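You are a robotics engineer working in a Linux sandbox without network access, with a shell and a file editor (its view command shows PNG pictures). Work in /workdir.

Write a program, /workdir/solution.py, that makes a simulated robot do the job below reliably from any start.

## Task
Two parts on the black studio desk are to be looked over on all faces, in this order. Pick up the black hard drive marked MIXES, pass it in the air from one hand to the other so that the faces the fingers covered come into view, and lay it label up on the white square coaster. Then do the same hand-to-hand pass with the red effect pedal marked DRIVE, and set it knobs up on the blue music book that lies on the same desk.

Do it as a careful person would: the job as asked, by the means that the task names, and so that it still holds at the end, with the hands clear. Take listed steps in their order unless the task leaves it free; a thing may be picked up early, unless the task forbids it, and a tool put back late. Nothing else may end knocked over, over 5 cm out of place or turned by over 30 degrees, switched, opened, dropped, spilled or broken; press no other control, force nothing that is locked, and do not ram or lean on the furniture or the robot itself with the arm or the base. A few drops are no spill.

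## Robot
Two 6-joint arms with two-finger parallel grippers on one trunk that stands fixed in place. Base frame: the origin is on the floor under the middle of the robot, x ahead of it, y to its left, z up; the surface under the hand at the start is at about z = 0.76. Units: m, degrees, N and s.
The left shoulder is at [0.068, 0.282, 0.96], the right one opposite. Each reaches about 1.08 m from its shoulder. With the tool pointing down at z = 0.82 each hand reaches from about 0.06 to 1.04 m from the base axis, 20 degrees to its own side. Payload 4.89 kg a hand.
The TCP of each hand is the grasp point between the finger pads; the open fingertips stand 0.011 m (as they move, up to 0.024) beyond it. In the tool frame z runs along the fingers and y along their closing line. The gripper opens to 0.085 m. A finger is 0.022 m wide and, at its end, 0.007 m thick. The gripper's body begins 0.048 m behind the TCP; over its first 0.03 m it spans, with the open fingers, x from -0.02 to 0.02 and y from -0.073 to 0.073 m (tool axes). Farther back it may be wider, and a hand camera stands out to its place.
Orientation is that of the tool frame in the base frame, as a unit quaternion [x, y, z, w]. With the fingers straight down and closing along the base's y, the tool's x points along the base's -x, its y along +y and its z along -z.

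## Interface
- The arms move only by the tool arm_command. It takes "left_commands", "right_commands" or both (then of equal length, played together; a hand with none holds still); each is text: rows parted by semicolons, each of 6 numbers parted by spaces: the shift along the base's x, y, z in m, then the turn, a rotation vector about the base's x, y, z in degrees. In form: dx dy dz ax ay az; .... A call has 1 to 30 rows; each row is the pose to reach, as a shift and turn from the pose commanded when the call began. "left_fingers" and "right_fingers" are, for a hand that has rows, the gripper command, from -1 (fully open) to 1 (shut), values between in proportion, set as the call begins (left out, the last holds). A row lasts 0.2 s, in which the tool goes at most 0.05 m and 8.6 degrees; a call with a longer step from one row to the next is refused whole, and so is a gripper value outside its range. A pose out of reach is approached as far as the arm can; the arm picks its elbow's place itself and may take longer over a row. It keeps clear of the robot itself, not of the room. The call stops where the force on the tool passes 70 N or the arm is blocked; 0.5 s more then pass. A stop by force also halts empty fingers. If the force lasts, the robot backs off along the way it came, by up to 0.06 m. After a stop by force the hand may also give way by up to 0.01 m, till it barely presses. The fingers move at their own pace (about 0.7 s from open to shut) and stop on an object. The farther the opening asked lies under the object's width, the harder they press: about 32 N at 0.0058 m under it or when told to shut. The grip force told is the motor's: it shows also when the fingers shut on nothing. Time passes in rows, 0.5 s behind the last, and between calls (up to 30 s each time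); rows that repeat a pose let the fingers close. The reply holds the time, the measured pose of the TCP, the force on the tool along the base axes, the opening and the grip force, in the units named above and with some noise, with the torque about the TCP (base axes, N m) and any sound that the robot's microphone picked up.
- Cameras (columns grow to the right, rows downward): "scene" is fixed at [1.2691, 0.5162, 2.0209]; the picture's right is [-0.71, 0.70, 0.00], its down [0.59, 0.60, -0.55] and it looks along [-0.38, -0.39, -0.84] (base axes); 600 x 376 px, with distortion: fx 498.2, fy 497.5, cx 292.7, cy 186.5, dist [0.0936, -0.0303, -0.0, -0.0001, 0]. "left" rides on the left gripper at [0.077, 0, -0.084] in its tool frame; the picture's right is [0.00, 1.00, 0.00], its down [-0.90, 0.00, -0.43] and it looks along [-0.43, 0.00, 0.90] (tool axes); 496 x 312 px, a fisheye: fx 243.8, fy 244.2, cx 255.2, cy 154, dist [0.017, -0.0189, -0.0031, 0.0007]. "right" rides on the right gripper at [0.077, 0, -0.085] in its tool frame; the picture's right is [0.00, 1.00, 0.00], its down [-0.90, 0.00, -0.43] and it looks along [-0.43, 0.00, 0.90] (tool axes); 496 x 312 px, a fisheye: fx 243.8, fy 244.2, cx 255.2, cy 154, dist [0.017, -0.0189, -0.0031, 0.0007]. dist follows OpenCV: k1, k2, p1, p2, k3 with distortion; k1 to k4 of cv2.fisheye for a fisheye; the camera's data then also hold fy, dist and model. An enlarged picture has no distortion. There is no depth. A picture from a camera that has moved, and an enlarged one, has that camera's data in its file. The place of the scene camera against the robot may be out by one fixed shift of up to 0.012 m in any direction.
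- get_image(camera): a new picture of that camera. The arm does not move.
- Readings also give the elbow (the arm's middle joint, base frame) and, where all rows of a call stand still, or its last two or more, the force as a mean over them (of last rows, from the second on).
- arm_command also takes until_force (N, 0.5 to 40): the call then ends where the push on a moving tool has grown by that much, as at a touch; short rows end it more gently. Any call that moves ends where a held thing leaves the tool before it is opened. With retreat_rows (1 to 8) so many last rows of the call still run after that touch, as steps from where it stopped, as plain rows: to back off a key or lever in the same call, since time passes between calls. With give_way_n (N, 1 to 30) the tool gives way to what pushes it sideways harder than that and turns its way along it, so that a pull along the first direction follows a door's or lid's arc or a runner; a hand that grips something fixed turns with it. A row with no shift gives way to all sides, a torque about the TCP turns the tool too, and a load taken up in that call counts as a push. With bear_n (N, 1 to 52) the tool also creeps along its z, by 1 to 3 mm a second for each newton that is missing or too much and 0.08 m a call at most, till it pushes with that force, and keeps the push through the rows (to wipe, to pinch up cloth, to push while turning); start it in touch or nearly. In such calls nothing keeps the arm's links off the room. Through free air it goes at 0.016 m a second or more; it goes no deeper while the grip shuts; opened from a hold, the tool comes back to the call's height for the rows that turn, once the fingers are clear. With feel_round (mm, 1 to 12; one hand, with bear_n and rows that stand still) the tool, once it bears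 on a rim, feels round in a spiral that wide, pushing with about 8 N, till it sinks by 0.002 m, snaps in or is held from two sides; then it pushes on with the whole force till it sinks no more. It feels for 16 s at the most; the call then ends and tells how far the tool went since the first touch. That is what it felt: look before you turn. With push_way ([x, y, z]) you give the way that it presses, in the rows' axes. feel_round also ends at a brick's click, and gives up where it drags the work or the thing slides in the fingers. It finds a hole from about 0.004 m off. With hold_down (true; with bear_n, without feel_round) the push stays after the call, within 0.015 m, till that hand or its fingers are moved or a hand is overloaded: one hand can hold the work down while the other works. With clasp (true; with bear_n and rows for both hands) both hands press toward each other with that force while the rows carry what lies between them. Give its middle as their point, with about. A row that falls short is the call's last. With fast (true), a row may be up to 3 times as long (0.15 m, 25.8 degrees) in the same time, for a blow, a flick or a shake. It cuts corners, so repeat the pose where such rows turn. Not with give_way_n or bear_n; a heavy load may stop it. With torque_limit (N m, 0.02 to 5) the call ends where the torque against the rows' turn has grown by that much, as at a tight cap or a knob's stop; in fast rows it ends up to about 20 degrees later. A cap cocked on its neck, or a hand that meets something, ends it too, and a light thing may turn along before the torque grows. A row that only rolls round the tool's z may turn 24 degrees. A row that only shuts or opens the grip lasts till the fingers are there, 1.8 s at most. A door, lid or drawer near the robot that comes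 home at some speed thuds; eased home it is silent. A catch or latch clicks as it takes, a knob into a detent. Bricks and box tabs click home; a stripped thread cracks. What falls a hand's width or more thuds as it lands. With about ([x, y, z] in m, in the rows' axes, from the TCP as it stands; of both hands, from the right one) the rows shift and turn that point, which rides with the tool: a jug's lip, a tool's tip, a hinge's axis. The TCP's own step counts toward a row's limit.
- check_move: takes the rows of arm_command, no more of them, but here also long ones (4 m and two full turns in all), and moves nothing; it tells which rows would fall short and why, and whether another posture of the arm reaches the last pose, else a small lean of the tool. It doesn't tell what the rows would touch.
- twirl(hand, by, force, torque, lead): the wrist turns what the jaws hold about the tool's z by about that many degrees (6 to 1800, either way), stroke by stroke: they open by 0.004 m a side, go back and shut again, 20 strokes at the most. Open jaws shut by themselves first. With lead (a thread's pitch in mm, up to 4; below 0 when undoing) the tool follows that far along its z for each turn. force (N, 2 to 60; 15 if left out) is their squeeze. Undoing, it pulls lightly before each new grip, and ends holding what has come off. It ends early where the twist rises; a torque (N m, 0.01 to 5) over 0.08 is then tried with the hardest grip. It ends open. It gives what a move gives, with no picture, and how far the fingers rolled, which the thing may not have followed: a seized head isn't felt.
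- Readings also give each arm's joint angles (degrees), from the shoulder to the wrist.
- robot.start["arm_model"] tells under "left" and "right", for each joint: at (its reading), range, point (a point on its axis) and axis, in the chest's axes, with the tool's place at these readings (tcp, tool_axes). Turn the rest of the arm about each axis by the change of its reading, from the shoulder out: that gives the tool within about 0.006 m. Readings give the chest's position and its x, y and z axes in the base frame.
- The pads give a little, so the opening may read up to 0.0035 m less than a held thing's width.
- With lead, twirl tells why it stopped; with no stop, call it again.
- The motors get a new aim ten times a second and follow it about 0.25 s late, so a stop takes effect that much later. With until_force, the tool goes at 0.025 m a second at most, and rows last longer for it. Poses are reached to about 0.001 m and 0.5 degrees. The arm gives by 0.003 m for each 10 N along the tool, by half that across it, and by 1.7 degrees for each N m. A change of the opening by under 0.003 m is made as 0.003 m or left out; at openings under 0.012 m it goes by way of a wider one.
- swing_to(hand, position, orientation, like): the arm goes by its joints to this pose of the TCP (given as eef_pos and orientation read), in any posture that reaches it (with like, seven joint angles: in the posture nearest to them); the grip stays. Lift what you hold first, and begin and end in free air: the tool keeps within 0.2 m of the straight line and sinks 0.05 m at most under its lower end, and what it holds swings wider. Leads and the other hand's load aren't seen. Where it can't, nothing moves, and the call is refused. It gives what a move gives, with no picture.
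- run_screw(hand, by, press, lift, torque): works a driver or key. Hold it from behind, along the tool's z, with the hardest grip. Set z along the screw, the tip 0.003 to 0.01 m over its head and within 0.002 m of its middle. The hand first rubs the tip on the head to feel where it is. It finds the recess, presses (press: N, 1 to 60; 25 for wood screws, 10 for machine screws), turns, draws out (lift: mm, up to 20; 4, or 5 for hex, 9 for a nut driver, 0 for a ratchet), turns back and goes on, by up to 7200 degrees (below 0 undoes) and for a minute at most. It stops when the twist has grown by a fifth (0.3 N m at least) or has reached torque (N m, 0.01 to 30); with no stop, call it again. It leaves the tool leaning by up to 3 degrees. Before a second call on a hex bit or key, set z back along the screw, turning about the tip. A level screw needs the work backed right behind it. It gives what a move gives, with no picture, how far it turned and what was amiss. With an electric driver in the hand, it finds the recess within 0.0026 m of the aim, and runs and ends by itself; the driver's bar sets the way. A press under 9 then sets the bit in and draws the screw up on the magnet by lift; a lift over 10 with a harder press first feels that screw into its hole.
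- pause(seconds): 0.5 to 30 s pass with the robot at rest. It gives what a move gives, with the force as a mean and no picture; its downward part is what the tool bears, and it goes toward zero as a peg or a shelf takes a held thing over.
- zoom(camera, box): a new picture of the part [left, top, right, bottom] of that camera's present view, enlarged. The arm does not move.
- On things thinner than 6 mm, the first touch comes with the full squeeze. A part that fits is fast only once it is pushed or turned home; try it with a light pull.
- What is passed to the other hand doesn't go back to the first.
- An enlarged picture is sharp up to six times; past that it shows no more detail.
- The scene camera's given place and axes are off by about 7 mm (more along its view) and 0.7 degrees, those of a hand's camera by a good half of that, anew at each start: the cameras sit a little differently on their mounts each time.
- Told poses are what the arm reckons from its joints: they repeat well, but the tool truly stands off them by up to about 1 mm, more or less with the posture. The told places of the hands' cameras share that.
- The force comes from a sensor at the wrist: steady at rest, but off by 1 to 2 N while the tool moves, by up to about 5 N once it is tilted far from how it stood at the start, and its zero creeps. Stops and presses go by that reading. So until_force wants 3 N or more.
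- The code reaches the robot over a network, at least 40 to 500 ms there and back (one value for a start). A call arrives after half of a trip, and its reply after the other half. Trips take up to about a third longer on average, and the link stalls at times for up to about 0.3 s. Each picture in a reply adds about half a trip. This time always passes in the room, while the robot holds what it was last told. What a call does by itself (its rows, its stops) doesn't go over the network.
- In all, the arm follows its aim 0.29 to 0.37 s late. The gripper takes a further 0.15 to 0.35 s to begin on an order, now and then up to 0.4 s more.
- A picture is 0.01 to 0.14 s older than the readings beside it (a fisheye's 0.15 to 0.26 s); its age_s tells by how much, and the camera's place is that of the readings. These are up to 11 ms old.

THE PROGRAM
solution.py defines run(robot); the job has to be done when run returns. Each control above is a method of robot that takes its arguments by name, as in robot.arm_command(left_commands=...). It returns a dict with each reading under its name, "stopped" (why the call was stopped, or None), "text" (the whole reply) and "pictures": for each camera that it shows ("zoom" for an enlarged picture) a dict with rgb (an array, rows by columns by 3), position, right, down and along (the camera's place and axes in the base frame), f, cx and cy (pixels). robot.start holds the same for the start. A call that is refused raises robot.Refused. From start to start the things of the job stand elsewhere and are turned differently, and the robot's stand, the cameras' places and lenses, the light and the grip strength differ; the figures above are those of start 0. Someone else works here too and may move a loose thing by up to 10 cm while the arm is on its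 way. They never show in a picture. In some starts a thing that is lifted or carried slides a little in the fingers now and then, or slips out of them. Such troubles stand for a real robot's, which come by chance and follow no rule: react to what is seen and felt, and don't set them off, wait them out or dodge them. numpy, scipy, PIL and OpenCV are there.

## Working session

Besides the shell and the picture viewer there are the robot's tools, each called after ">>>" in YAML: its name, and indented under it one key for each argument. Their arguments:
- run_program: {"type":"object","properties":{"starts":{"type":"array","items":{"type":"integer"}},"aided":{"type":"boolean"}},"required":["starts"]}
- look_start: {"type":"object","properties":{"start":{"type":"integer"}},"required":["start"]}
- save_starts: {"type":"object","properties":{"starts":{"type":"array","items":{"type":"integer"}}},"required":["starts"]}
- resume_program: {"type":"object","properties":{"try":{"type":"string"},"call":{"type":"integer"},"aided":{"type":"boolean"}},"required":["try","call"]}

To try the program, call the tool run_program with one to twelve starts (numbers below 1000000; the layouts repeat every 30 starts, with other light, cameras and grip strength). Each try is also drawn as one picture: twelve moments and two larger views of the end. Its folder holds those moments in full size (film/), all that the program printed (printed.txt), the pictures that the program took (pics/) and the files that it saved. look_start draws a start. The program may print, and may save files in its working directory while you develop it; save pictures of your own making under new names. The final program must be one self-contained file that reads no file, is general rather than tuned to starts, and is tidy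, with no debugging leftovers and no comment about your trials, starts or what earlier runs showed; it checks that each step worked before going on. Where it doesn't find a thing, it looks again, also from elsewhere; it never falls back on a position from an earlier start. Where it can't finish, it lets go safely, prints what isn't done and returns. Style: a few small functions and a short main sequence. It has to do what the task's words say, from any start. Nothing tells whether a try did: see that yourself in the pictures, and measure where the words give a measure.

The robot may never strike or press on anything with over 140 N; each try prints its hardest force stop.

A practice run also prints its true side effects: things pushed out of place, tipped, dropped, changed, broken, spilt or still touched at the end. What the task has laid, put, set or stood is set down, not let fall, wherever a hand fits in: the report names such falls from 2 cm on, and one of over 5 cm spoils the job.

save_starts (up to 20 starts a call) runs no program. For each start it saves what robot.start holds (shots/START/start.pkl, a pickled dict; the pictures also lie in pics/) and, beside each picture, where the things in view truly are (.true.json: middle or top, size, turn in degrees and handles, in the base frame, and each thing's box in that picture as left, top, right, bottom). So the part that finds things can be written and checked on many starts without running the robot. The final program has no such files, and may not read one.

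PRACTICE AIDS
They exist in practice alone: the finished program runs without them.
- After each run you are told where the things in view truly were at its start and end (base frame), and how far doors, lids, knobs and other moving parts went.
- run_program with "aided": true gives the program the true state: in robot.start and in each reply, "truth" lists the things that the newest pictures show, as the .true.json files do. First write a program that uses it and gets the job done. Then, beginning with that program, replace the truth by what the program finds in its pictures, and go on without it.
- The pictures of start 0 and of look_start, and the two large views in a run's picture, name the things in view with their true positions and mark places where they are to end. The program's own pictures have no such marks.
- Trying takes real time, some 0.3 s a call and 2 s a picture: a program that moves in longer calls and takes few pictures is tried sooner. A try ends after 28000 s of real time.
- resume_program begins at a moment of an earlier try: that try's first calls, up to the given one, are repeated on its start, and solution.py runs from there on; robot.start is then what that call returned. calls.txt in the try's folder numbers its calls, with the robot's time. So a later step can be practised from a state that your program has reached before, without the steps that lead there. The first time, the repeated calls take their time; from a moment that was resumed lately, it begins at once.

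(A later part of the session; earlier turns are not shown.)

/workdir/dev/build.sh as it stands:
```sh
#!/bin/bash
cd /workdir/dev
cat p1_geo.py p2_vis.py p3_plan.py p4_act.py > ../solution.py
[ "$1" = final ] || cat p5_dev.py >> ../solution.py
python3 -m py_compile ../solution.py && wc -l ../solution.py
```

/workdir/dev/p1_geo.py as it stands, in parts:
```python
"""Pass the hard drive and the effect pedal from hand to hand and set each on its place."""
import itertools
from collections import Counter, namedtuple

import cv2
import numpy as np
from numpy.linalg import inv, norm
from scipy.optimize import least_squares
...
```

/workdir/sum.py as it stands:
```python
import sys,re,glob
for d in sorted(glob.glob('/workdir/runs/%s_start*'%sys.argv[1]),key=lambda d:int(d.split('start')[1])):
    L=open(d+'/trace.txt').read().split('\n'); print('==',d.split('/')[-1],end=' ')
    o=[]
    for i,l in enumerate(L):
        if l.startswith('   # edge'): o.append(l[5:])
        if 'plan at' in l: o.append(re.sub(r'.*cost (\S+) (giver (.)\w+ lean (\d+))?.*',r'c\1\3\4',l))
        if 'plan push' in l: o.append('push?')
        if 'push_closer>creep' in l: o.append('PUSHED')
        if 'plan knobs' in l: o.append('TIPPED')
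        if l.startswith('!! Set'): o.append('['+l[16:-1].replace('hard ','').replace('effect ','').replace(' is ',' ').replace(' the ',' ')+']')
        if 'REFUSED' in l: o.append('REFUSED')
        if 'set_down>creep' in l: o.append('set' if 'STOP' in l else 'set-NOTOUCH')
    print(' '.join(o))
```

View /workdir/runs/013_start63/film.png

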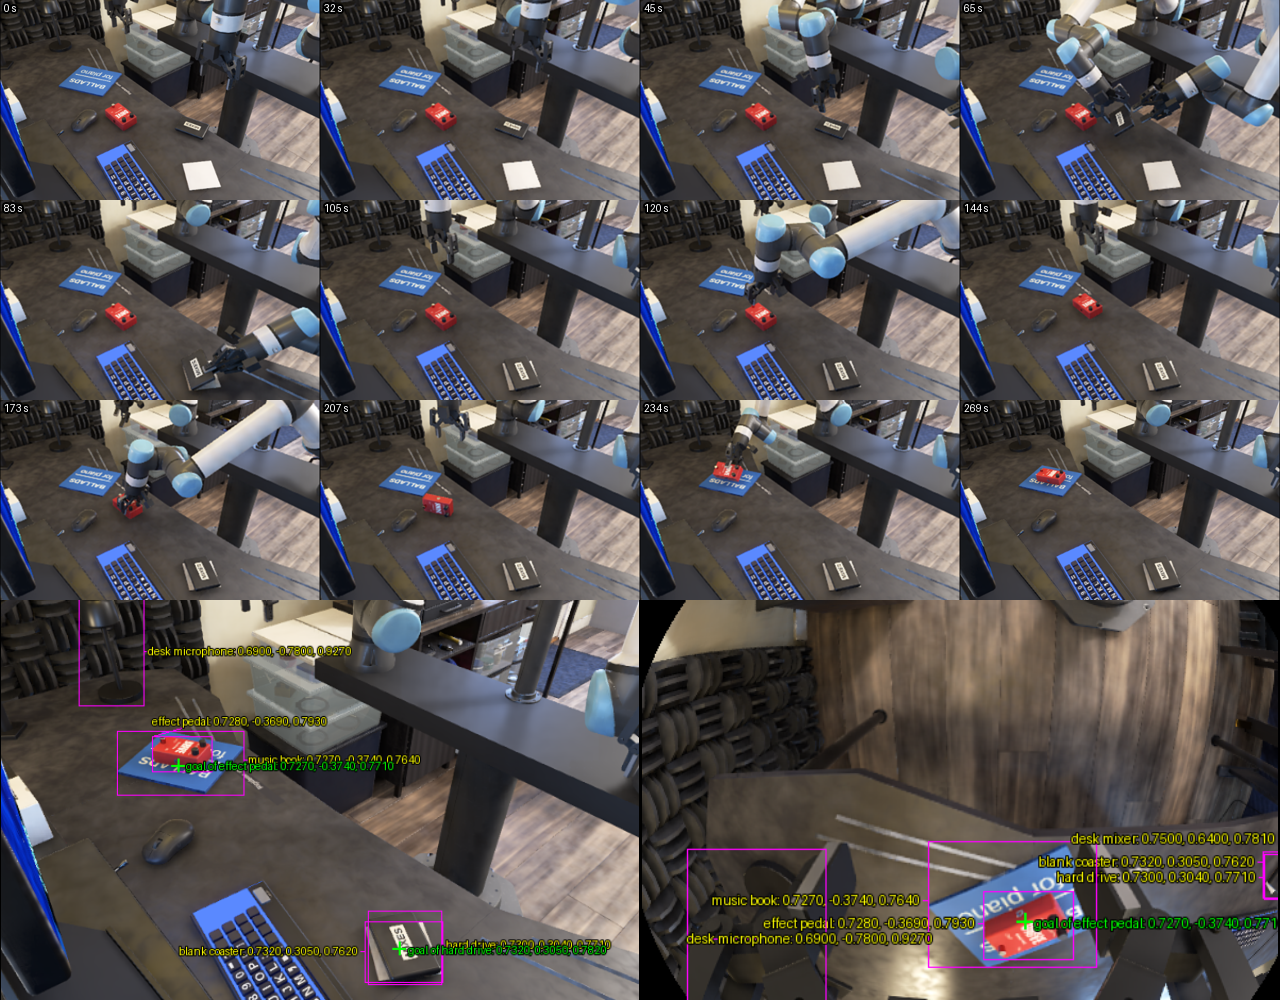

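>>> run_program:
  starts: [83,84,85,86,87,88,89,66,70,72,73,76]

```text
start 83: the program ran to its end; ended at 200 s after 87 calls; force stops 0; side effects: none; picture: runs/014_start83/film.png
truly, at the start (base frame, m): hard drive middle [0.691, 0.042, 0.767], turned 151.0 degrees; blank coaster middle [0.655, 0.32, 0.762], turned -85.0 degrees; effect pedal middle [0.726, -0.117, 0.785], turned 148.0 degrees; music book middle [0.755, -0.446, 0.764], turned 170.0 degrees; keyboard enter button middle [0.891, 0.092, 0.781], slid to -0.0 (shut 0.0, open 0.003); computer mouse middle [0.909, -0.19, 0.779], turned -70.0 degrees; keyboard space button middle [0.916, 0.271, 0.781], slid to -0.0 (shut 0.0, open 0.003); computer keyboard middle [0.955, 0.225, 0.772], turned -98.0 degrees
truly, at the end (base frame, m): hard drive middle [0.652, 0.318, 0.771], turned -121.0 degrees; blank coaster middle [0.655, 0.32, 0.762], turned -85.0 degrees; effect pedal middle [0.765, -0.441, 0.793], turned -163.0 degrees; music book middle [0.755, -0.446, 0.764], turned 170.0 degrees; mixer piano fader middle [0.711, 0.653, 0.808], slid to 0.0 (shut 0.0, open 0.05); mixer mic fader middle [0.69, 0.684, 0.808], slid to 0.0 (shut 0.0, open 0.05); mixer click button middle [0.767, 0.586, 0.802], slid to -0.0 (shut 0.0, open 0.003); mixer main fader middle [0.754, 0.637, 0.808], slid to 0.025 (shut 0.0, open 0.05); mixer export button middle [0.787, 0.557, 0.802], slid to -0.0 (shut 0.0, open 0.003)
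truly, parts that move: keyboard enter button slides from 0 (shut) to 3 (open) mm: -0 at the start, -0 to -0 on the way, -0 at the end; keyboard space button slides from 0 (shut) to 3 (open) mm: -0 at the start, -0 to -0 on the way, -0 at the end; power conditioner main switch turns from 0 (shut) to 36 (open) degrees: 36 at the start, 36 to 36 on the way, 36 at the end; mixer delete button slides from 0 (shut) to 3 (open) mm: -0 at the start, -0 to -0 on the way, -0 at the end; mixer export button slides from 0 (shut) to 3 (open) mm: -0 at the start, -0 to -0 on the way, -0 at the end; mixer play button slides from 0 (shut) to 3 (open) mm: -0 at the start, -0 to -0 on the way, -0 at the end; mixer piano fader slides from 0 (shut) to 50 (open) mm: 0 at the start, 0 to 0 on the way, 0 at the end; mixer mic fader slides from 0 (shut) to 50 (open) mm: 0 at the start, 0 to 0 on the way, 0 at the end
[52] Setback: the effect pedal is not in the left hand.
[87] Done: passing the hard drive and setting it on the coaster.
[87] Done: passing the effect pedal and setting it on the music book.

start 84: the program ran to its end; ended at 158 s after 71 calls; force stops 0; side effects: none; picture: runs/014_start84/film.png
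truly, at the start (base frame, m): hard drive middle [0.706, -0.02, 0.767], turned 147.0 degrees; blank coaster middle [0.707, 0.193, 0.762], turned -38.0 degrees; effect pedal middle [0.704, -0.218, 0.785], turned -53.0 degrees; music book middle [0.686, -0.478, 0.764], turned 74.0 degrees; keyboard enter button middle [0.841, 0.092, 0.781], slid to -0.0 (shut 0.0, open 0.003); keyboard space button middle [0.866, 0.271, 0.781], slid to -0.0 (shut 0.0, open 0.003); computer keyboard middle [0.905, 0.225, 0.772], turned -98.0 degrees; power conditioner main switch middle [1.016, 0.015, 0.911], turned to 36.0 degrees (shut 0.0, open 36.0); computer mouse middle [0.89, -0.334, 0.779], turned -70.0 degrees
truly, at the end (base frame, m): hard drive middle [0.708, 0.193, 0.771], turned -128.0 degrees; blank coaster middle [0.707, 0.193, 0.762], turned -38.0 degrees; effect pedal middle [0.698, -0.478, 0.793], turned -175.0 degrees; music book middle [0.686, -0.478, 0.764], turned 74.0 degrees; mixer piano fader middle [0.661, 0.653, 0.808], slid to 0.0 (shut 0.0, open 0.05); mixer mic fader middle [0.64, 0.685, 0.808], slid to 0.0 (shut 0.0, open 0.05); mixer click button middle [0.717, 0.586, 0.802], slid to -0.0 (shut 0.0, open 0.003); mixer main fader middle [0.704, 0.637, 0.808], slid to 0.025 (shut 0.0, open 0.05); mixer export button middle [0.737, 0.557, 0.802], slid to -0.0 (shut 0.0, open 0.003); mixer delete button middle [0.757, 0.529, 0.802], slid to -0.0 (shut 0.0, open 0.003); mixer record button middle [0.752, 0.611, 0.802], slid to -0.0 (shut 0.0, open 0.003); desk microphone middle [0.69, -0.78, 0.927], turned -90.0 degrees; mixer stop button middle [0.772, 0.582, 0.802], slid to -0.0 (shut 0.0, open 0.003); mixer play button middle [0.792, 0.553, 0.802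], slid to -0.0 (shut 0.0, open 0.003); desk mixer middle [0.75, 0.64, 0.781], turned -55.0 degrees; mixer phantom power switch middle [0.746, 0.686, 0.814], turned to -0.0 degrees (shut 0.0, open 36.0)
truly, parts that move: keyboard enter button slides from 0 (shut) to 3 (open) mm: -0 at the start, -0 to -0 on the way, -0 at the end; keyboard space button slides from 0 (shut) to 3 (open) mm: -0 at the start, -0 to -0 on the way, -0 at the end; power conditioner main switch turns from 0 (shut) to 36 (open) degrees: 36 at the start, 36 to 36 on the way, 36 at the end; mixer delete button slides from 0 (shut) to 3 (open) mm: -0 at the start, -0 to -0 on the way, -0 at the end; mixer play button slides from 0 (shut) to 3 (open) mm: -0 at the start, -0 to -0 on the way, -0 at the end; mixer export button slides from 0 (shut) to 3 (open) mm: -0 at the start, -0 to -0 on the way, -0 at the end; mixer click button slides from 0 (shut) to 3 (open) mm: -0 at the start, -0 to -0 on the way, -0 at the end; mixer record button slides from 0 (shut) to 3 (open) mm: -0 at the start, -0 to -0 on the way, -0 at the end
[71] Done: passing the hard drive and setting it on the coaster.
[71] Done: passing the effect pedal and setting it on the music book.

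start 85: the program ran to its end; ended at 164 s after 71 calls; force stops 0; side effects: none; picture: runs/014_start85/film.png
truly, at the start (base frame, m): hard drive middle [0.603, 0.231, 0.767], turned 108.0 degrees; blank coaster middle [0.69, 0.348, 0.762], turned -90.0 degrees; effect pedal middle [0.608, -0.093, 0.785], turned -174.0 degrees; music book middle [0.696, -0.329, 0.764], turned -112.0 degrees; computer mouse middle [0.89, -0.092, 0.779], turned -70.0 degrees
truly, at the end (base frame, m): hard drive middle [0.688, 0.35, 0.771], turned 62.0 degrees; blank coaster middle [0.69, 0.348, 0.762], turned -90.0 degrees; effect pedal middle [0.699, -0.325, 0.793], turned -150.0 degrees; music book middle [0.696, -0.329, 0.764], turned -112.0 degrees; mixer piano fader middle [0.661, 0.603, 0.808], slid to 0.0 (shut 0.0, open 0.05); mixer mic fader middle [0.64, 0.635, 0.808], slid to 0.0 (shut 0.0, open 0.05); mixer click button middle [0.717, 0.536, 0.802], slid to -0.0 (shut 0.0, open 0.003); mixer main fader middle [0.704, 0.587, 0.808], slid to 0.025 (shut 0.0, open 0.05); mixer export button middle [0.737, 0.507, 0.802], slid to -0.0 (shut 0.0, open 0.003); mixer delete button middle [0.757, 0.479, 0.802], slid to -0.0 (shut 0.0, open 0.003); mixer record button middle [0.752, 0.561, 0.802], slid to -0.0 (shut 0.0, open 0.003); mixer stop button middle [0.772, 0.532, 0.802], slid to -0.0 (shut 0.0, open 0.003); mixer phantom power switch middle [0.746, 0.636, 0.814], turned to -0.0 degrees (shut 0.0, open 36.0); desk mixer middle [0.75, 0.59, 0.781], turned -55.0 degrees; mixer play button middle [0.792, 0.503, 0.802], slid to -0.0 (shut 0.0, open 0.003); mixer mic gain knob middle [0.741, 0.699, 0.813], turned to 0.0 degrees (shut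 0.0, open 270.0)
truly, parts that move: keyboard space button slides from 0 (shut) to 3 (open) mm: -0 at the start, -0 to -0 on the way, -0 at the end; keyboard enter button slides from 0 (shut) to 3 (open) mm: -0 at the start, -0 to -0 on the way, -0 at the end; mixer delete button slides from 0 (shut) to 3 (open) mm: -0 at the start, -0 to -0 on the way, -0 at the end; power conditioner main switch turns from 0 (shut) to 36 (open) degrees: 36 at the start, 36 to 36 on the way, 36 at the end; mixer play button slides from 0 (shut) to 3 (open) mm: -0 at the start, -0 to -0 on the way, -0 at the end; mixer export button slides from 0 (shut) to 3 (open) mm: -0 at the start, -0 to -0 on the way, -0 at the end; mixer click button slides from 0 (shut) to 3 (open) mm: -0 at the start, -0 to -0 on the way, -0 at the end; mixer stop button slides from 0 (shut) to 3 (open) mm: -0 at the start, -0 to -0 on the way, -0 at the end
[71] Done: passing the hard drive and setting it on the coaster.
[71] Done: passing the effect pedal and setting it on the music book.

start 86: the program ran to its end; ended at 164 s after 71 calls; force stops 0; side effects: none; picture: runs/014_start86/film.png
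truly, at the start (base frame, m): hard drive middle [0.733, -0.006, 0.767], turned -131.0 degrees; blank coaster middle [0.602, 0.283, 0.762], turned -134.0 degrees; effect pedal middle [0.65, -0.266, 0.785], turned -138.0 degrees; music book middle [0.73, -0.485, 0.764], turned -90.0 degrees; keyboard enter button middle [0.841, 0.093, 0.781], slid to -0.0 (shut 0.0, open 0.003); keyboard space button middle [0.866, 0.271, 0.781], slid to -0.0 (shut 0.0, open 0.003); computer keyboard middle [0.905, 0.225, 0.772], turned -98.0 degrees; computer mouse middle [0.89, -0.345, 0.779], turned -70.0 degrees; mixer delete button middle [0.757, 0.529, 0.802], slid to -0.0 (shut 0.0, open 0.003); mixer export button middle [0.737, 0.558, 0.802], slid to -0.0 (shut 0.0, open 0.003)
truly, at the end (base frame, m): hard drive middle [0.603, 0.279, 0.771], turned -119.0 degrees; blank coaster middle [0.602, 0.283, 0.762], turned -133.0 degrees; effect pedal middle [0.734, -0.482, 0.793], turned -160.0 degrees; music book middle [0.73, -0.485, 0.764], turned -90.0 degrees; mixer piano fader middle [0.661, 0.654, 0.808], slid to 0.0 (shut 0.0, open 0.05); mixer mic fader middle [0.639, 0.685, 0.808], slid to 0.0 (shut 0.0, open 0.05); mixer click button middle [0.717, 0.586, 0.802], slid to -0.0 (shut 0.0, open 0.003); mixer main fader middle [0.703, 0.637, 0.808], slid to 0.025 (shut 0.0, open 0.05); mixer export button middle [0.737, 0.558, 0.802], slid to -0.0 (shut 0.0, open 0.003); mixer delete button middle [0.757, 0.529, 0.802], slid to -0.0 (shut 0.0, open 0.003); mixer record button middle [0.752, 0.611, 0.802], slid to -0.0 (shut 0.0, open 0.003); desk microphone middle [0.69, -0.78, 0.927], turned -90.0 degrees; mixer stop button middle [0.772, 0.582, 0.802], slid to -0.0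 (shut 0.0, open 0.003); mixer play button middle [0.792, 0.554, 0.802], slid to -0.0 (shut 0.0, open 0.003); desk mixer middle [0.75, 0.64, 0.781], turned -55.0 degrees; mixer phantom power switch middle [0.746, 0.686, 0.814], turned to -0.0 degrees (shut 0.0, open 36.0)
truly, parts that move: keyboard enter button slides from 0 (shut) to 3 (open) mm: -0 at the start, -0 to -0 on the way, -0 at the end; keyboard space button slides from 0 (shut) to 3 (open) mm: -0 at the start, -0 to -0 on the way, -0 at the end; mixer delete button slides from 0 (shut) to 3 (open) mm: -0 at the start, -0 to -0 on the way, -0 at the end; mixer export button slides from 0 (shut) to 3 (open) mm: -0 at the start, -0 to -0 on the way, -0 at the end; power conditioner main switch turns from 0 (shut) to 36 (open) degrees: 36 at the start, 36 to 36 on the way, 36 at the end; mixer play button slides from 0 (shut) to 3 (open) mm: -0 at the start, -0 to -0 on the way, -0 at the end; mixer click button slides from 0 (shut) to 3 (open) mm: -0 at the start, -0 to -0 on the way, -0 at the end; mixer stop button slides from 0 (shut) to 3 (open) mm: -0 at the start, -0 to -0 on the way, -0 at the end
[71] Done: passing the hard drive and setting it on the coaster.
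[71] Done: passing the effect pedal and setting it on the music book.

start 87: the program ran to its end; ended at 216 s after 87 calls; force stops 0; side effects: none; picture: runs/014_start87/film.png
truly, at the start (base frame, m): hard drive middle [0.711, -0.014, 0.767], turned 73.0 degrees; blank coaster middle [0.688, 0.199, 0.762], turned -107.0 degrees; effect pedal middle [0.667, -0.232, 0.785], turned 156.0 degrees; music book middle [0.708, -0.478, 0.764], turned -94.0 degrees; keyboard enter button middle [0.841, 0.092, 0.781], slid to -0.0 (shut 0.0, open 0.003); keyboard space button middle [0.866, 0.271, 0.781], slid to -0.0 (shut 0.0, open 0.003); computer keyboard middle [0.905, 0.225, 0.772], turned -98.0 degrees; computer mouse middle [0.89, -0.316, 0.779], turned -70.0 degrees; mixer delete button middle [0.757, 0.529, 0.802], slid to -0.0 (shut 0.0, open 0.003); power conditioner main switch middle [1.016, 0.015, 0.911], turned to 36.0 degrees (shut 0.0, open 36.0); mixer export button middle [0.737, 0.557, 0.802], slid to -0.0 (shut 0.0, open 0.003); desk microphone middle [0.69, -0.78, 0.927], turned -90.0 degrees; mixer play button middle [0.792, 0.553, 0.802], slid to -0.0 (shut 0.0, open 0.003)
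truly, at the end (base frame, m): hard drive middle [0.69, 0.196, 0.771], turned 60.0 degrees; blank coaster middle [0.688, 0.199, 0.762], turned -107.0 degrees; effect pedal middle [0.713, -0.476, 0.793], turned -160.0 degrees; music book middle [0.708, -0.478, 0.764], turned -94.0 degrees; mixer piano fader middle [0.661, 0.653, 0.808], slid to 0.0 (shut 0.0, open 0.05); mixer mic fader middle [0.64, 0.685, 0.808], slid to 0.0 (shut 0.0, open 0.05); mixer click button middle [0.717, 0.586, 0.802], slid to -0.0 (shut 0.0, open 0.003); mixer main fader middle [0.704, 0.637, 0.808], slid to 0.025 (shut 0.0, open 0.05); mixer export button middle [0.737, 0.557, 0.802], slid to -0.0 (shut 0.0, open 0.003); mixer delete button middle [0.757, 0.529, 0.802], slid to -0.0 (shut 0.0, open 0.003); mixer record button middle [0.752, 0.611, 0.802], slid to -0.0 (shut 0.0, open 0.003); desk microphone middle [0.69, -0.78, 0.927], turned -90.0 degrees; mixer stop button middle [0.772, 0.582, 0.802], slid to -0.0 (shut 0.0, open 0.003); mixer play button middle [0.792, 0.553, 0.802], slid to -0.0 (shut 0.0, open 0.003); desk mixer middle [0.75, 0.64, 0.781], turned -55.0 degrees; mixer phantom power switch middle [0.746, 0.686, 0.814], turned to -0.0 degrees (shut 0.0, open 36.0)
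truly, parts that move: keyboard enter button slides from 0 (shut) to 3 (open) mm: -0 at the start, -0 to -0 on the way, -0 at the end; keyboard space button slides from 0 (shut) to 3 (open) mm: -0 at the start, -0 to -0 on the way, -0 at the end; mixer delete button slides from 0 (shut) to 3 (open) mm: -0 at the start, -0 to -0 on the way, -0 at the end; power conditioner main switch turns from 0 (shut) to 36 (open) degrees: 36 at the start, 36 to 36 on the way, 36 at the end; mixer export button slides from 0 (shut) to 3 (open) mm: -0 at the start, -0 to -0 on the way, -0 at the end; mixer play button slides from 0 (shut) to 3 (open) mm: -0 at the start, -0 to -0 on the way, -0 at the end; mixer click button slides from 0 (shut) to 3 (open) mm: -0 at the start, -0 to -0 on the way, -0 at the end; mixer stop button slides from 0 (shut) to 3 (open) mm: -0 at the start, -0 to -0 on the way, -0 at the end
[25] Setback: the hard drive is not in the right hand.
[87] Done: passing the hard drive and setting it on the coaster.
[87] Done: passing the effect pedal and setting it on the music book.

start 88: the program ran to its end; ended at 189 s after 87 calls; force stops 0; side effects: none; picture: runs/014_start88/film.png
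truly, at the start (base frame, m): hard drive middle [0.606, 0.171, 0.767], turned 42.0 degrees; blank coaster middle [0.653, 0.32, 0.762], turned -124.0 degrees; effect pedal middle [0.752, 0.158, 0.785], turned 12.0 degrees; music book middle [0.649, -0.138, 0.764], turned 92.0 degrees; mixer export button middle [0.737, 0.507, 0.802], slid to -0.0 (shut 0.0, open 0.003); mixer click button middle [0.717, 0.536, 0.802], slid to -0.0 (shut 0.0, open 0.003); mixer delete button middle [0.757, 0.479, 0.802], slid to -0.0 (shut 0.0, open 0.003); mixer piano fader middle [0.661, 0.603, 0.808], slid to 0.0 (shut 0.0, open 0.05); mixer main fader middle [0.704, 0.587, 0.808], slid to 0.025 (shut 0.0, open 0.05); mixer mic fader middle [0.64, 0.635, 0.808], slid to 0.0 (shut 0.0, open 0.05); mixer stop button middle [0.772, 0.532, 0.802], slid to -0.0 (shut 0.0, open 0.003); mixer record button middle [0.752, 0.561, 0.802], slid to -0.0 (shut 0.0, open 0.003); mixer play button middle [0.792, 0.503, 0.802], slid to -0.0 (shut 0.0, open 0.003); desk mixer middle [0.75, 0.59, 0.781], turned -55.0 degrees; mixer phantom power switch middle [0.746, 0.636, 0.814], turned to -0.0 degrees (shut 0.0, open 36.0); mixer monitor knob middle [0.85, 0.544, 0.813], turned to 0.0 degrees (shut 0.0, open 270.0)
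truly, at the end (base frame, m): hard drive middle [0.656, 0.316, 0.771], turned 60.0 degrees; blank coaster middle [0.653, 0.32, 0.762], turned -124.0 degrees; effect pedal middle [0.653, -0.132, 0.793], turned 29.0 degrees; music book middle [0.649, -0.138, 0.764], turned 92.0 degrees; mixer piano fader middle [0.661, 0.603, 0.808], slid to 0.0 (shut 0.0, open 0.05); mixer mic fader middle [0.64, 0.635, 0.808], slid to 0.0 (shut 0.0, open 0.05); mixer click button middle [0.717, 0.536, 0.802], slid to -0.0 (shut 0.0, open 0.003); mixer main fader middle [0.704, 0.587, 0.808], slid to 0.025 (shut 0.0, open 0.05); mixer export button middle [0.737, 0.507, 0.802], slid to -0.0 (shut 0.0, open 0.003); mixer delete button middle [0.757, 0.479, 0.802], slid to -0.0 (shut 0.0, open 0.003); mixer record button middle [0.752, 0.561, 0.802], slid to -0.0 (shut 0.0, open 0.003); mixer stop button middle [0.772, 0.532, 0.802], slid to -0.0 (shut 0.0, open 0.003); mixer phantom power switch middle [0.746, 0.636, 0.814], turned to -0.0 degrees (shut 0.0, open 36.0); desk mixer middle [0.75, 0.59, 0.781], turned -55.0 degrees; mixer play button middle [0.792, 0.503, 0.802], slid to -0.0 (shut 0.0, open 0.003); mixer mic gain knob middle [0.741, 0.699, 0.813], turned to 0.0 degrees (shut 0.0, open 270.0)
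truly, parts that move: mixer export button slides from 0 (shut) to 3 (open) mm: -0 at the start, -0 to -0 on the way, -0 at the end; mixer click button slides from 0 (shut) to 3 (open) mm: -0 at the start, -0 to -0 on the way, -0 at the end; mixer delete button slides from 0 (shut) to 3 (open) mm: -0 at the start, -0 to -0 on the way, -0 at the end; mixer piano fader slides from 0 (shut) to 50 (open) mm: 0 at the start, 0 to 0 on the way, 0 at the end; mixer main fader slides from 0 (shut) to 50 (open) mm: 25 at the start, 25 to 25 on the way, 25 at the end; mixer mic fader slides from 0 (shut) to 50 (open) mm: 0 at the start, 0 to 0 on the way, 0 at the end; mixer stop button slides from 0 (shut) to 3 (open) mm: -0 at the start, -0 to -0 on the way, -0 at the end; mixer record button slides from 0 (shut) to 3 (open) mm: -0 at the start, -0 to -0 on the way, -0 at the end
[25] Setback: the hard drive is not in the right hand.
[87] Done: passing the hard drive and setting it on the coaster.
[87] Done: passing the effect pedal and setting it on the music book.

start 89: the program ran to its end; ended at 187 s after 84 calls; force stops 0; side effects: none; picture: runs/014_start89/film.png
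truly, at the start (base frame, m): hard drive middle [0.731, -0.022, 0.767], turned -53.0 degrees; blank coaster middle [0.659, 0.136, 0.762], turned 5.0 degrees; effect pedal middle [0.792, -0.211, 0.785], turned 112.0 degrees; music book middle [0.733, -0.411, 0.764], turned 173.0 degrees; desk microphone middle [0.74, -0.78, 0.927], turned -90.0 degrees; keyboard enter button middle [0.891, 0.093, 0.781], slid to -0.0 (shut 0.0, open 0.003); computer mouse middle [0.94, -0.347, 0.779], turned -70.0 degrees
truly, at the end (base frame, m): hard drive middle [0.656, 0.135, 0.771], turned -42.0 degrees; blank coaster middle [0.659, 0.136, 0.762], turned 5.0 degrees; effect pedal middle [0.738, -0.408, 0.793], turned 18.0 degrees; music book middle [0.733, -0.411, 0.764], turned 173.0 degrees; mixer piano fader middle [0.711, 0.654, 0.808], slid to 0.0 (shut 0.0, open 0.05); mixer mic fader middle [0.689, 0.685, 0.808], slid to 0.0 (shut 0.0, open 0.05); mixer click button middle [0.767, 0.586, 0.802], slid to -0.0 (shut 0.0, open 0.003); mixer main fader middle [0.753, 0.637, 0.808], slid to 0.025 (shut 0.0, open 0.05); mixer export button middle [0.787, 0.558, 0.802], slid to -0.0 (shut 0.0, open 0.003); mixer delete button middle [0.807, 0.529, 0.802], slid to -0.0 (shut 0.0, open 0.003)
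truly, parts that move: keyboard enter button slides from 0 (shut) to 3 (open) mm: -0 at the start, -0 to -0 on the way, -0 at the end; keyboard space button slides from 0 (shut) to 3 (open) mm: -0 at the start, -0 to -0 on the way, -0 at the end; power conditioner main switch turns from 0 (shut) to 36 (open) degrees: 36 at the start, 36 to 36 on the way, 36 at the end; mixer delete button slides from 0 (shut) to 3 (open) mm: -0 at the start, -0 to -0 on the way, -0 at the end; mixer export button slides from 0 (shut) to 3 (open) mm: -0 at the start, -0 to -0 on the way, -0 at the end; mixer play button slides from 0 (shut) to 3 (open) mm: -0 at the start, -0 to -0 on the way, -0 at the end; mixer click button slides from 0 (shut) to 3 (open) mm: -0 at the start, -0 to -0 on the way, -0 at the end; mixer mic fader slides from 0 (shut) to 50 (open) mm: 0 at the start, 0 to 0 on the way, 0 at the end
[84] Done: passing the hard drive and setting it on the coaster.
[84] Done: passing the effect pedal and setting it on the music book.

start 66: the program ran to its end; ended at 232 s after 103 calls; force stops 0; side effects: none; picture: runs/014_start66/film.png
truly, at the start (base frame, m): hard drive middle [0.746, 0.122, 0.767], turned -106.0 degrees; blank coaster middle [0.638, 0.375, 0.762], turned 73.0 degrees; effect pedal middle [0.637, -0.085, 0.785], turned 52.0 degrees; music book middle [0.669, -0.365, 0.764], turned 114.0 degrees; computer mouse middle [0.89, -0.151, 0.779], turned -70.0 degrees; mixer export button middle [0.737, 0.557, 0.802], slid to -0.0 (shut 0.0, open 0.003); keyboard space button middle [0.866, 0.271, 0.781], slid to -0.0 (shut 0.0, open 0.003); mixer click button middle [0.717, 0.586, 0.802], slid to -0.0 (shut 0.0, open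 0.003); keyboard enter button middle [0.841, 0.092, 0.781], slid to -0.0 (shut 0.0, open 0.003); mixer stop button middle [0.772, 0.582, 0.802], slid to -0.0 (shut 0.0, open 0.003); mixer main fader middle [0.704, 0.637, 0.808], slid to 0.025 (shut 0.0, open 0.05); mixer piano fader middle [0.661, 0.653, 0.808], slid to 0.0 (shut 0.0, open 0.05); mixer record button middle [0.752, 0.611, 0.802], slid to -0.0 (shut 0.0, open 0.003); computer keyboard middle [0.905, 0.225, 0.772], turned -98.0 degrees; note box middle [1.08, -0.19, 0.915], turned -90.0 degrees; mixer mic fader middle [0.64, 0.685, 0.808], slid to 0.0 (shut 0.0, open 0.05)
truly, at the end (base frame, m): hard drive middle [0.641, 0.375, 0.771], turned -109.0 degrees; blank coaster middle [0.638, 0.375, 0.762], turned 73.0 degrees; effect pedal middle [0.676, -0.361, 0.793], turned 14.0 degrees; music book middle [0.669, -0.365, 0.764], turned 114.0 degrees; mixer piano fader middle [0.661, 0.653, 0.808], slid to 0.0 (shut 0.0, open 0.05); mixer mic fader middle [0.64, 0.685, 0.808], slid to 0.0 (shut 0.0, open 0.05); mixer click button middle [0.717, 0.586, 0.802], slid to -0.0 (shut 0.0, open 0.003); mixer main fader middle [0.704, 0.637, 0.808], slid to 0.025 (shut 0.0, open 0.05); mixer export button middle [0.737, 0.557, 0.802], slid to -0.0 (shut 0.0, open 0.003); mixer record button middle [0.752, 0.611, 0.802], slid to -0.0 (shut 0.0, open 0.003); desk microphone middle [0.69, -0.78, 0.927], turned -90.0 degrees; mixer stop button middle [0.772, 0.582, 0.802], slid to -0.0 (shut 0.0, open 0.003); desk mixer middle [0.75, 0.64, 0.781], turned -55.0 degrees; mixer phantom power switch middle [0.746, 0.686, 0.814], turned to -0.0 degrees (shut 0.0, open 36.0)
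truly, parts that move: mixer export button slides from 0 (shut) to 3 (open) mm: -0 at the start, -0 to -0 on the way, -0 at the end; keyboard space button slides from 0 (shut) to 3 (open) mm: -0 at the start, -0 to -0 on the way, -0 at the end; mixer click button slides from 0 (shut) to 3 (open) mm: -0 at the start, -0 to -0 on the way, -0 at the end; keyboard enter button slides from 0 (shut) to 3 (open) mm: -0 at the start, -0 to -0 on the way, -0 at the end; mixer stop button slides from 0 (shut) to 3 (open) mm: -0 at the start, -0 to -0 on the way, -0 at the end; mixer main fader slides from 0 (shut) to 50 (open) mm: 25 at the start, 25 to 25 on the way, 25 at the end; mixer piano fader slides from 0 (shut) to 50 (open) mm: 0 at the start, 0 to 0 on the way, 0 at the end; mixer record button slides from 0 (shut) to 3 (open) mm: -0 at the start, -0 to -0 on the way, -0 at the end
[25] Setback: the hard drive is not in the right hand.
[41] Setback: the hard drive has moved.
[103] Done: passing the hard drive and setting it on the coaster.
[103] Done: passing the effect pedal and setting it on the music book.

start 70: the program ran to its end; ended at 178 s after 71 calls; force stops 0; side effects: none; picture: runs/014_start70/film.png
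truly, at the start (base frame, m): hard drive middle [0.681, 0.096, 0.767], turned 56.0 degrees; blank coaster middle [0.699, 0.283, 0.762], turned 107.0 degrees; effect pedal middle [0.745, -0.102, 0.785], turned 28.0 degrees; music book middle [0.728, -0.433, 0.764], turned -125.0 degrees; computer mouse middle [0.94, -0.2, 0.779], turned -70.0 degrees; mixer delete button middle [0.807, 0.479, 0.802], slid to -0.0 (shut 0.0, open 0.003)
truly, at the end (base frame, m): hard drive middle [0.703, 0.278, 0.771], turned 60.0 degrees; blank coaster middle [0.699, 0.283, 0.762], turned 107.0 degrees; effect pedal middle [0.73, -0.43, 0.793], turned 20.0 degrees; music book middle [0.728, -0.433, 0.764], turned -125.0 degrees; mixer mic fader middle [0.69, 0.634, 0.808], slid to 0.0 (shut 0.0, open 0.05); mixer piano fader middle [0.711, 0.603, 0.808], slid to 0.0 (shut 0.0, open 0.05); mixer main fader middle [0.754, 0.587, 0.808], slid to 0.025 (shut 0.0, open 0.05); mixer click button middle [0.767, 0.536, 0.802], slid to -0.0 (shut 0.0, open 0.003); mixer export button middle [0.787, 0.507, 0.802], slid to -0.0 (shut 0.0, open 0.003); mixer delete button middle [0.807, 0.479, 0.802], slid to -0.0 (shut 0.0, open 0.003); mixer record button middle [0.802, 0.561, 0.802], slid to -0.0 (shut 0.0, open 0.003)
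truly, parts that move: mixer delete button slides from 0 (shut) to 3 (open) mm: -0 at the start, -0 to -0 on the way, -0 at the end; keyboard space button slides from 0 (shut) to 3 (open) mm: -0 at the start, -0 to -0 on the way, -0 at the end; keyboard enter button slides from 0 (shut) to 3 (open) mm: -0 at the start, -0 to -0 on the way, -0 at the end; mixer export button slides from 0 (shut) to 3 (open) mm: -0 at the start, -0 to -0 on the way, -0 at the end; mixer play button slides from 0 (shut) to 3 (open) mm: -0 at the start, -0 to -0 on the way, -0 at the end; mixer click button slides from 0 (shut) to 3 (open) mm: -0 at the start, -0 to -0 on the way, -0 at the end; mixer stop button slides from 0 (shut) to 3 (open) mm: -0 at the start, -0 to -0 on the way, -0 at the end; power conditioner main switch turns from 0 (shut) to 36 (open) degrees: 36 at the start, 36 to 36 on the way, 36 at the end
[71] Done: passing the hard drive and setting it on the coaster.
[71] Done: passing the effect pedal and setting it on the music book.

start 72: the program ran to its end; ended at 342 s after 132 calls; force stops 0; side effects: none; picture: runs/014_start72/film.png
truly, at the start (base frame, m): hard drive middle [0.742, -0.069, 0.767], turned -73.0 degrees; blank coaster middle [0.791, 0.117, 0.762], turned -26.0 degrees; effect pedal middle [0.857, -0.239, 0.785], turned 138.0 degrees; music book middle [0.793, -0.467, 0.764], turned 82.0 degrees; desk microphone middle [0.79, -0.78, 0.927], turned -90.0 degrees
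truly, at the end (base frame, m): hard drive middle [0.794, 0.115, 0.771], turned -120.0 degrees; blank coaster middle [0.791, 0.117, 0.762], turned -26.0 degrees; effect pedal middle [0.801, -0.463, 0.793], turned 38.0 degrees; music book middle [0.793, -0.467, 0.764], turned 82.0 degrees; mixer mic fader middle [0.739, 0.685, 0.808], slid to 0.0 (shut 0.0, open 0.05); mixer piano fader middle [0.761, 0.654, 0.808], slid to 0.0 (shut 0.0, open 0.05)
truly, parts that move: keyboard enter button slides from 0 (shut) to 3 (open) mm: -0 at the start, -0 to -0 on the way, -0 at the end; keyboard space button slides from 0 (shut) to 3 (open) mm: -0 at the start, -0 to -0 on the way, -0 at the end; mixer delete button slides from 0 (shut) to 3 (open) mm: -0 at the start, -0 to -0 on the way, -0 at the end; mixer export button slides from 0 (shut) to 3 (open) mm: -0 at the start, -0 to -0 on the way, -0 at the end; mixer play button slides from 0 (shut) to 3 (open) mm: -0 at the start, -0 to -0 on the way, -0 at the end; mixer piano fader slides from 0 (shut) to 50 (open) mm: 0 at the start, 0 to 0 on the way, 0 at the end; mixer click button slides from 0 (shut) to 3 (open) mm: -0 at the start, -0 to -0 on the way, -0 at the end; mixer main fader slides from 0 (shut) to 50 (open) mm: 25 at the start, 25 to 25 on the way, 25 at the end
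[65] Setback: the effect pedal is not in the left hand.
[78] Setback: the effect pedal has moved.
[98] Setback: the effect pedal is not in the right hand.
[132] Done: passing the hard drive and setting it on the coaster.
[132] Done: passing the effect pedal and setting it on the music book.

start 73: the program ran to its end; ended at 213 s after 84 calls; force stops 0; side effects: none; picture: runs/014_start73/film.png
truly, at the start (base frame, m): hard drive middle [0.738, -0.075, 0.767], turned 139.0 degrees; blank coaster middle [0.666, 0.211, 0.762], turned 27.0 degrees; effect pedal middle [0.666, -0.301, 0.785], turned 127.0 degrees; music book middle [0.73, -0.49, 0.764], turned -90.0 degrees; keyboard enter button middle [0.841, 0.093, 0.781], slid to -0.0 (shut 0.0, open 0.003); desk microphone middle [0.69, -0.78, 0.927], turned -90.0 degrees; computer mouse middle [0.89, -0.35, 0.779], turned -70.0 degrees; keyboard space button middle [0.866, 0.271, 0.781], slid to -0.0 (shut 0.0, open 0.003); computer keyboard middle [0.905, 0.225, 0.772], turned -98.0 degrees; power conditioner main switch middle [1.016, 0.015, 0.911], turned to 36.0 degrees (shut 0.0, open 36.0)
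truly, at the end (base frame, m): hard drive middle [0.664, 0.209, 0.771], turned -130.0 degrees; blank coaster middle [0.666, 0.211, 0.762], turned 27.0 degrees; effect pedal middle [0.734, -0.483, 0.793], turned 19.0 degrees; music book middle [0.73, -0.49, 0.764], turned -90.0 degrees; mixer piano fader middle [0.661, 0.654, 0.808], slid to 0.0 (shut 0.0, open 0.05); mixer mic fader middle [0.639, 0.685, 0.808], slid to 0.0 (shut 0.0, open 0.05); mixer click button middle [0.717, 0.586, 0.802], slid to -0.0 (shut 0.0, open 0.003); mixer main fader middle [0.703, 0.637, 0.808], slid to 0.025 (shut 0.0, open 0.05); mixer export button middle [0.737, 0.558, 0.802], slid to -0.0 (shut 0.0, open 0.003); mixer delete button middle [0.757, 0.529, 0.802], slid to -0.0 (shut 0.0, open 0.003); mixer record button middle [0.752, 0.611, 0.802], slid to -0.0 (shut 0.0, open 0.003); desk microphone middle [0.69, -0.78, 0.927], turned -90.0 degrees; mixer stop button middle [0.772, 0.582, 0.802], slid to -0.0 (shut 0.0, open 0.003); mixer play button middle [0.792, 0.554, 0.802], slid to -0.0 (shut 0.0, open 0.003); desk mixer middle [0.75, 0.64, 0.781], turned -55.0 degrees; mixer phantom power switch middle [0.746, 0.686, 0.814], turned to -0.0 degrees (shut 0.0, open 36.0)
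truly, parts that move: keyboard enter button slides from 0 (shut) to 3 (open) mm: -0 at the start, -0 to -0 on the way, -0 at the end; keyboard space button slides from 0 (shut) to 3 (open) mm: -0 at the start, -0 to -0 on the way, -0 at the end; power conditioner main switch turns from 0 (shut) to 36 (open) degrees: 36 at the start, 36 to 36 on the way, 36 at the end; mixer delete button slides from 0 (shut) to 3 (open) mm: -0 at the start, -0 to -0 on the way, -0 at the end; mixer play button slides from 0 (shut) to 3 (open) mm: -0 at the start, -0 to -0 on the way, -0 at the end; mixer export button slides from 0 (shut) to 3 (open) mm: -0 at the start, -0 to -0 on the way, -0 at the end; mixer click button slides from 0 (shut) to 3 (open) mm: -0 at the start, -0 to -0 on the way, -0 at the end; mixer stop button slides from 0 (shut) to 3 (open) mm: -0 at the start, -0 to -0 on the way, -0 at the end
[84] Done: passing the hard drive and setting it on the coaster.
[84] Done: passing the effect pedal and setting it on the music book.

start 76: the program ran to its end; ended at 204 s after 84 calls; force stops 0; side effects: none; picture: runs/014_start76/film.png
truly, at the start (base frame, m): hard drive middle [0.797, -0.104, 0.767], turned 116.0 degrees; blank coaster middle [0.659, -0.098, 0.762], turned 91.0 degrees; effect pedal middle [0.718, -0.376, 0.785], turned -105.0 degrees; music book middle [0.78, -0.563, 0.764], turned -90.0 degrees; keyboard enter button middle [0.891, 0.042, 0.781], slid to -0.0 (shut 0.0, open 0.003)
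truly, at the end (base frame, m): hard drive middle [0.657, -0.097, 0.771], turned 120.0 degrees; blank coaster middle [0.659, -0.098, 0.762], turned 91.0 degrees; effect pedal middle [0.785, -0.559, 0.793], turned 180.0 degrees; music book middle [0.78, -0.563, 0.764], turned -90.0 degrees; mixer export button middle [0.787, 0.507, 0.802], slid to -0.0 (shut 0.0, open 0.003); mixer delete button middle [0.807, 0.479, 0.802], slid to -0.0 (shut 0.0, open 0.003)
truly, parts that move: keyboard enter button slides from 0 (shut) to 3 (open) mm: -0 at the start, -0 to -0 on the way, -0 at the end; keyboard space button slides from 0 (shut) to 3 (open) mm: -0 at the start, -0 to -0 on the way, -0 at the end; mixer delete button slides from 0 (shut) to 3 (open) mm: -0 at the start, -0 to -0 on the way, -0 at the end; mixer export button slides from 0 (shut) to 3 (open) mm: -0 at the start, -0 to -0 on the way, -0 at the end; mixer play button slides from 0 (shut) to 3 (open) mm: -0 at the start, -0 to -0 on the way, -0 at the end; mixer click button slides from 0 (shut) to 3 (open) mm: -0 at the start, -0 to -0 on the way, -0 at the end; mixer stop button slides from 0 (shut) to 3 (open) mm: -0 at the start, -0 to -0 on the way, -0 at the end; power conditioner main switch turns from 0 (shut) to 36 (open) degrees: 36 at the start, 36 to 36 on the way, 36 at the end
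[84] Done: passing the hard drive and setting it on the coaster.
[84] Done: passing the effect pedal and setting it on the music book.
```

```bash
cd /workdir && python3 sum.py 014 && cd dev && python3 - <<'EOF'
s=open('p1_geo.py').read()
old='"""Pass the hard drive and the effect pedal from hand to hand and set each on its place."""\n'
new='''"""Pass the hard drive and the effect pedal from hand to hand and set each on its place.

The hand cameras find the things by their outlines. One hand lifts a part by its long sides; the other
takes it over by top and bottom, which leaves those sides free, and sets it down by touch. After a
setback the hands are cleared and the job goes on from what is then seen.
"""
'''
assert old in s
open('p1_geo.py','w').write(s.replace(old,new))
EOF
./build.sh final && cd .. && grep -nE "open\(|truth|print\(|import |trace|debug|TODO" solution.py; python3 -m pyflakes solution.py 2>&1 | head; tail -15 solution.py; cp solution.py dev/old/final_v1.py
```

```text
== 014_start66 edge 0.568 c1.1r15 [drive not in right hand] c1.1r15 [drive has moved] c1.3r15 set c1.0l15 set
== 014_start70 edge 0.615 c0.8r15 set c0.9l15 set
== 014_start72 edge 0.671 c1.4r15 set cinf push? c2.3l15 PUSHED c2.5l15 [pedal not in left hand] c1.5l15 [pedal has moved] c1.4l15 [pedal not in right hand] TIPPED set
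== 014_start73 edge 0.574 c1.7r15 set cinf push? c3.3l15 PUSHED c3.5l15 set
== 014_start76 edge 0.613 c1.1l15 set c7.2l45 push? c2.7l30 PUSHED c2.7l30 set
== 014_start83 edge 0.617 c1.7r15 set c1.8l15 [pedal not in left hand] c1.3l15 set
== 014_start84 edge 0.573 c1.5r15 set c3.7l15 set
== 014_start85 edge 0.564 c1.8r15 set c1.2l15 set
== 014_start86 edge 0.571 c0.8r15 set c1.5l15 set
== 014_start87 edge 0.574 c0.7r15 [drive not in right hand] c0.7r15 set c2.2l15 set
== 014_start88 edge 0.556 c1.9r15 [drive not in right hand] c1.9r15 set c1.3l15 set
== 014_start89 edge 0.623 c1.1l15 set c5.7l45 push? c1.8l15 PUSHED c2.0l15 set
953 ../solution.py
7:import itertools
8:from collections import Counter, namedtuple
10:import cv2
11:import numpy as np
12:from numpy.linalg import inv, norm
13:from scipy.optimize import least_squares
14:from scipy.spatial.transform import Rotation
936:            print(f'Setback: {setback}.')
953:        print(f'{state}: passing the {job.part.name} and setting it on the {job.place.name}.')
python3.13: No module named pyflakes
            if setbacks[str(setback)] >= getattr(setback, 'patience', Setback.patience):
                break
    return False


def run(robot):
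    cell = Cell(robot)
    drive, pedal = Job(DRIVE, COASTER), Job(PEDAL, BOOK)
    for step in (survey, drive.step, pedal.step, drive.step):    # the drive gets a last look, to see that it stayed
        if not persist(cell, step):
            break
    persist(cell, clear_hands)
    for job in (drive, pedal):
        state = 'Done' if job.done else 'Not done'
        print(f'{state}: passing the {job.part.name} and setting it on the {job.place.name}.')
```

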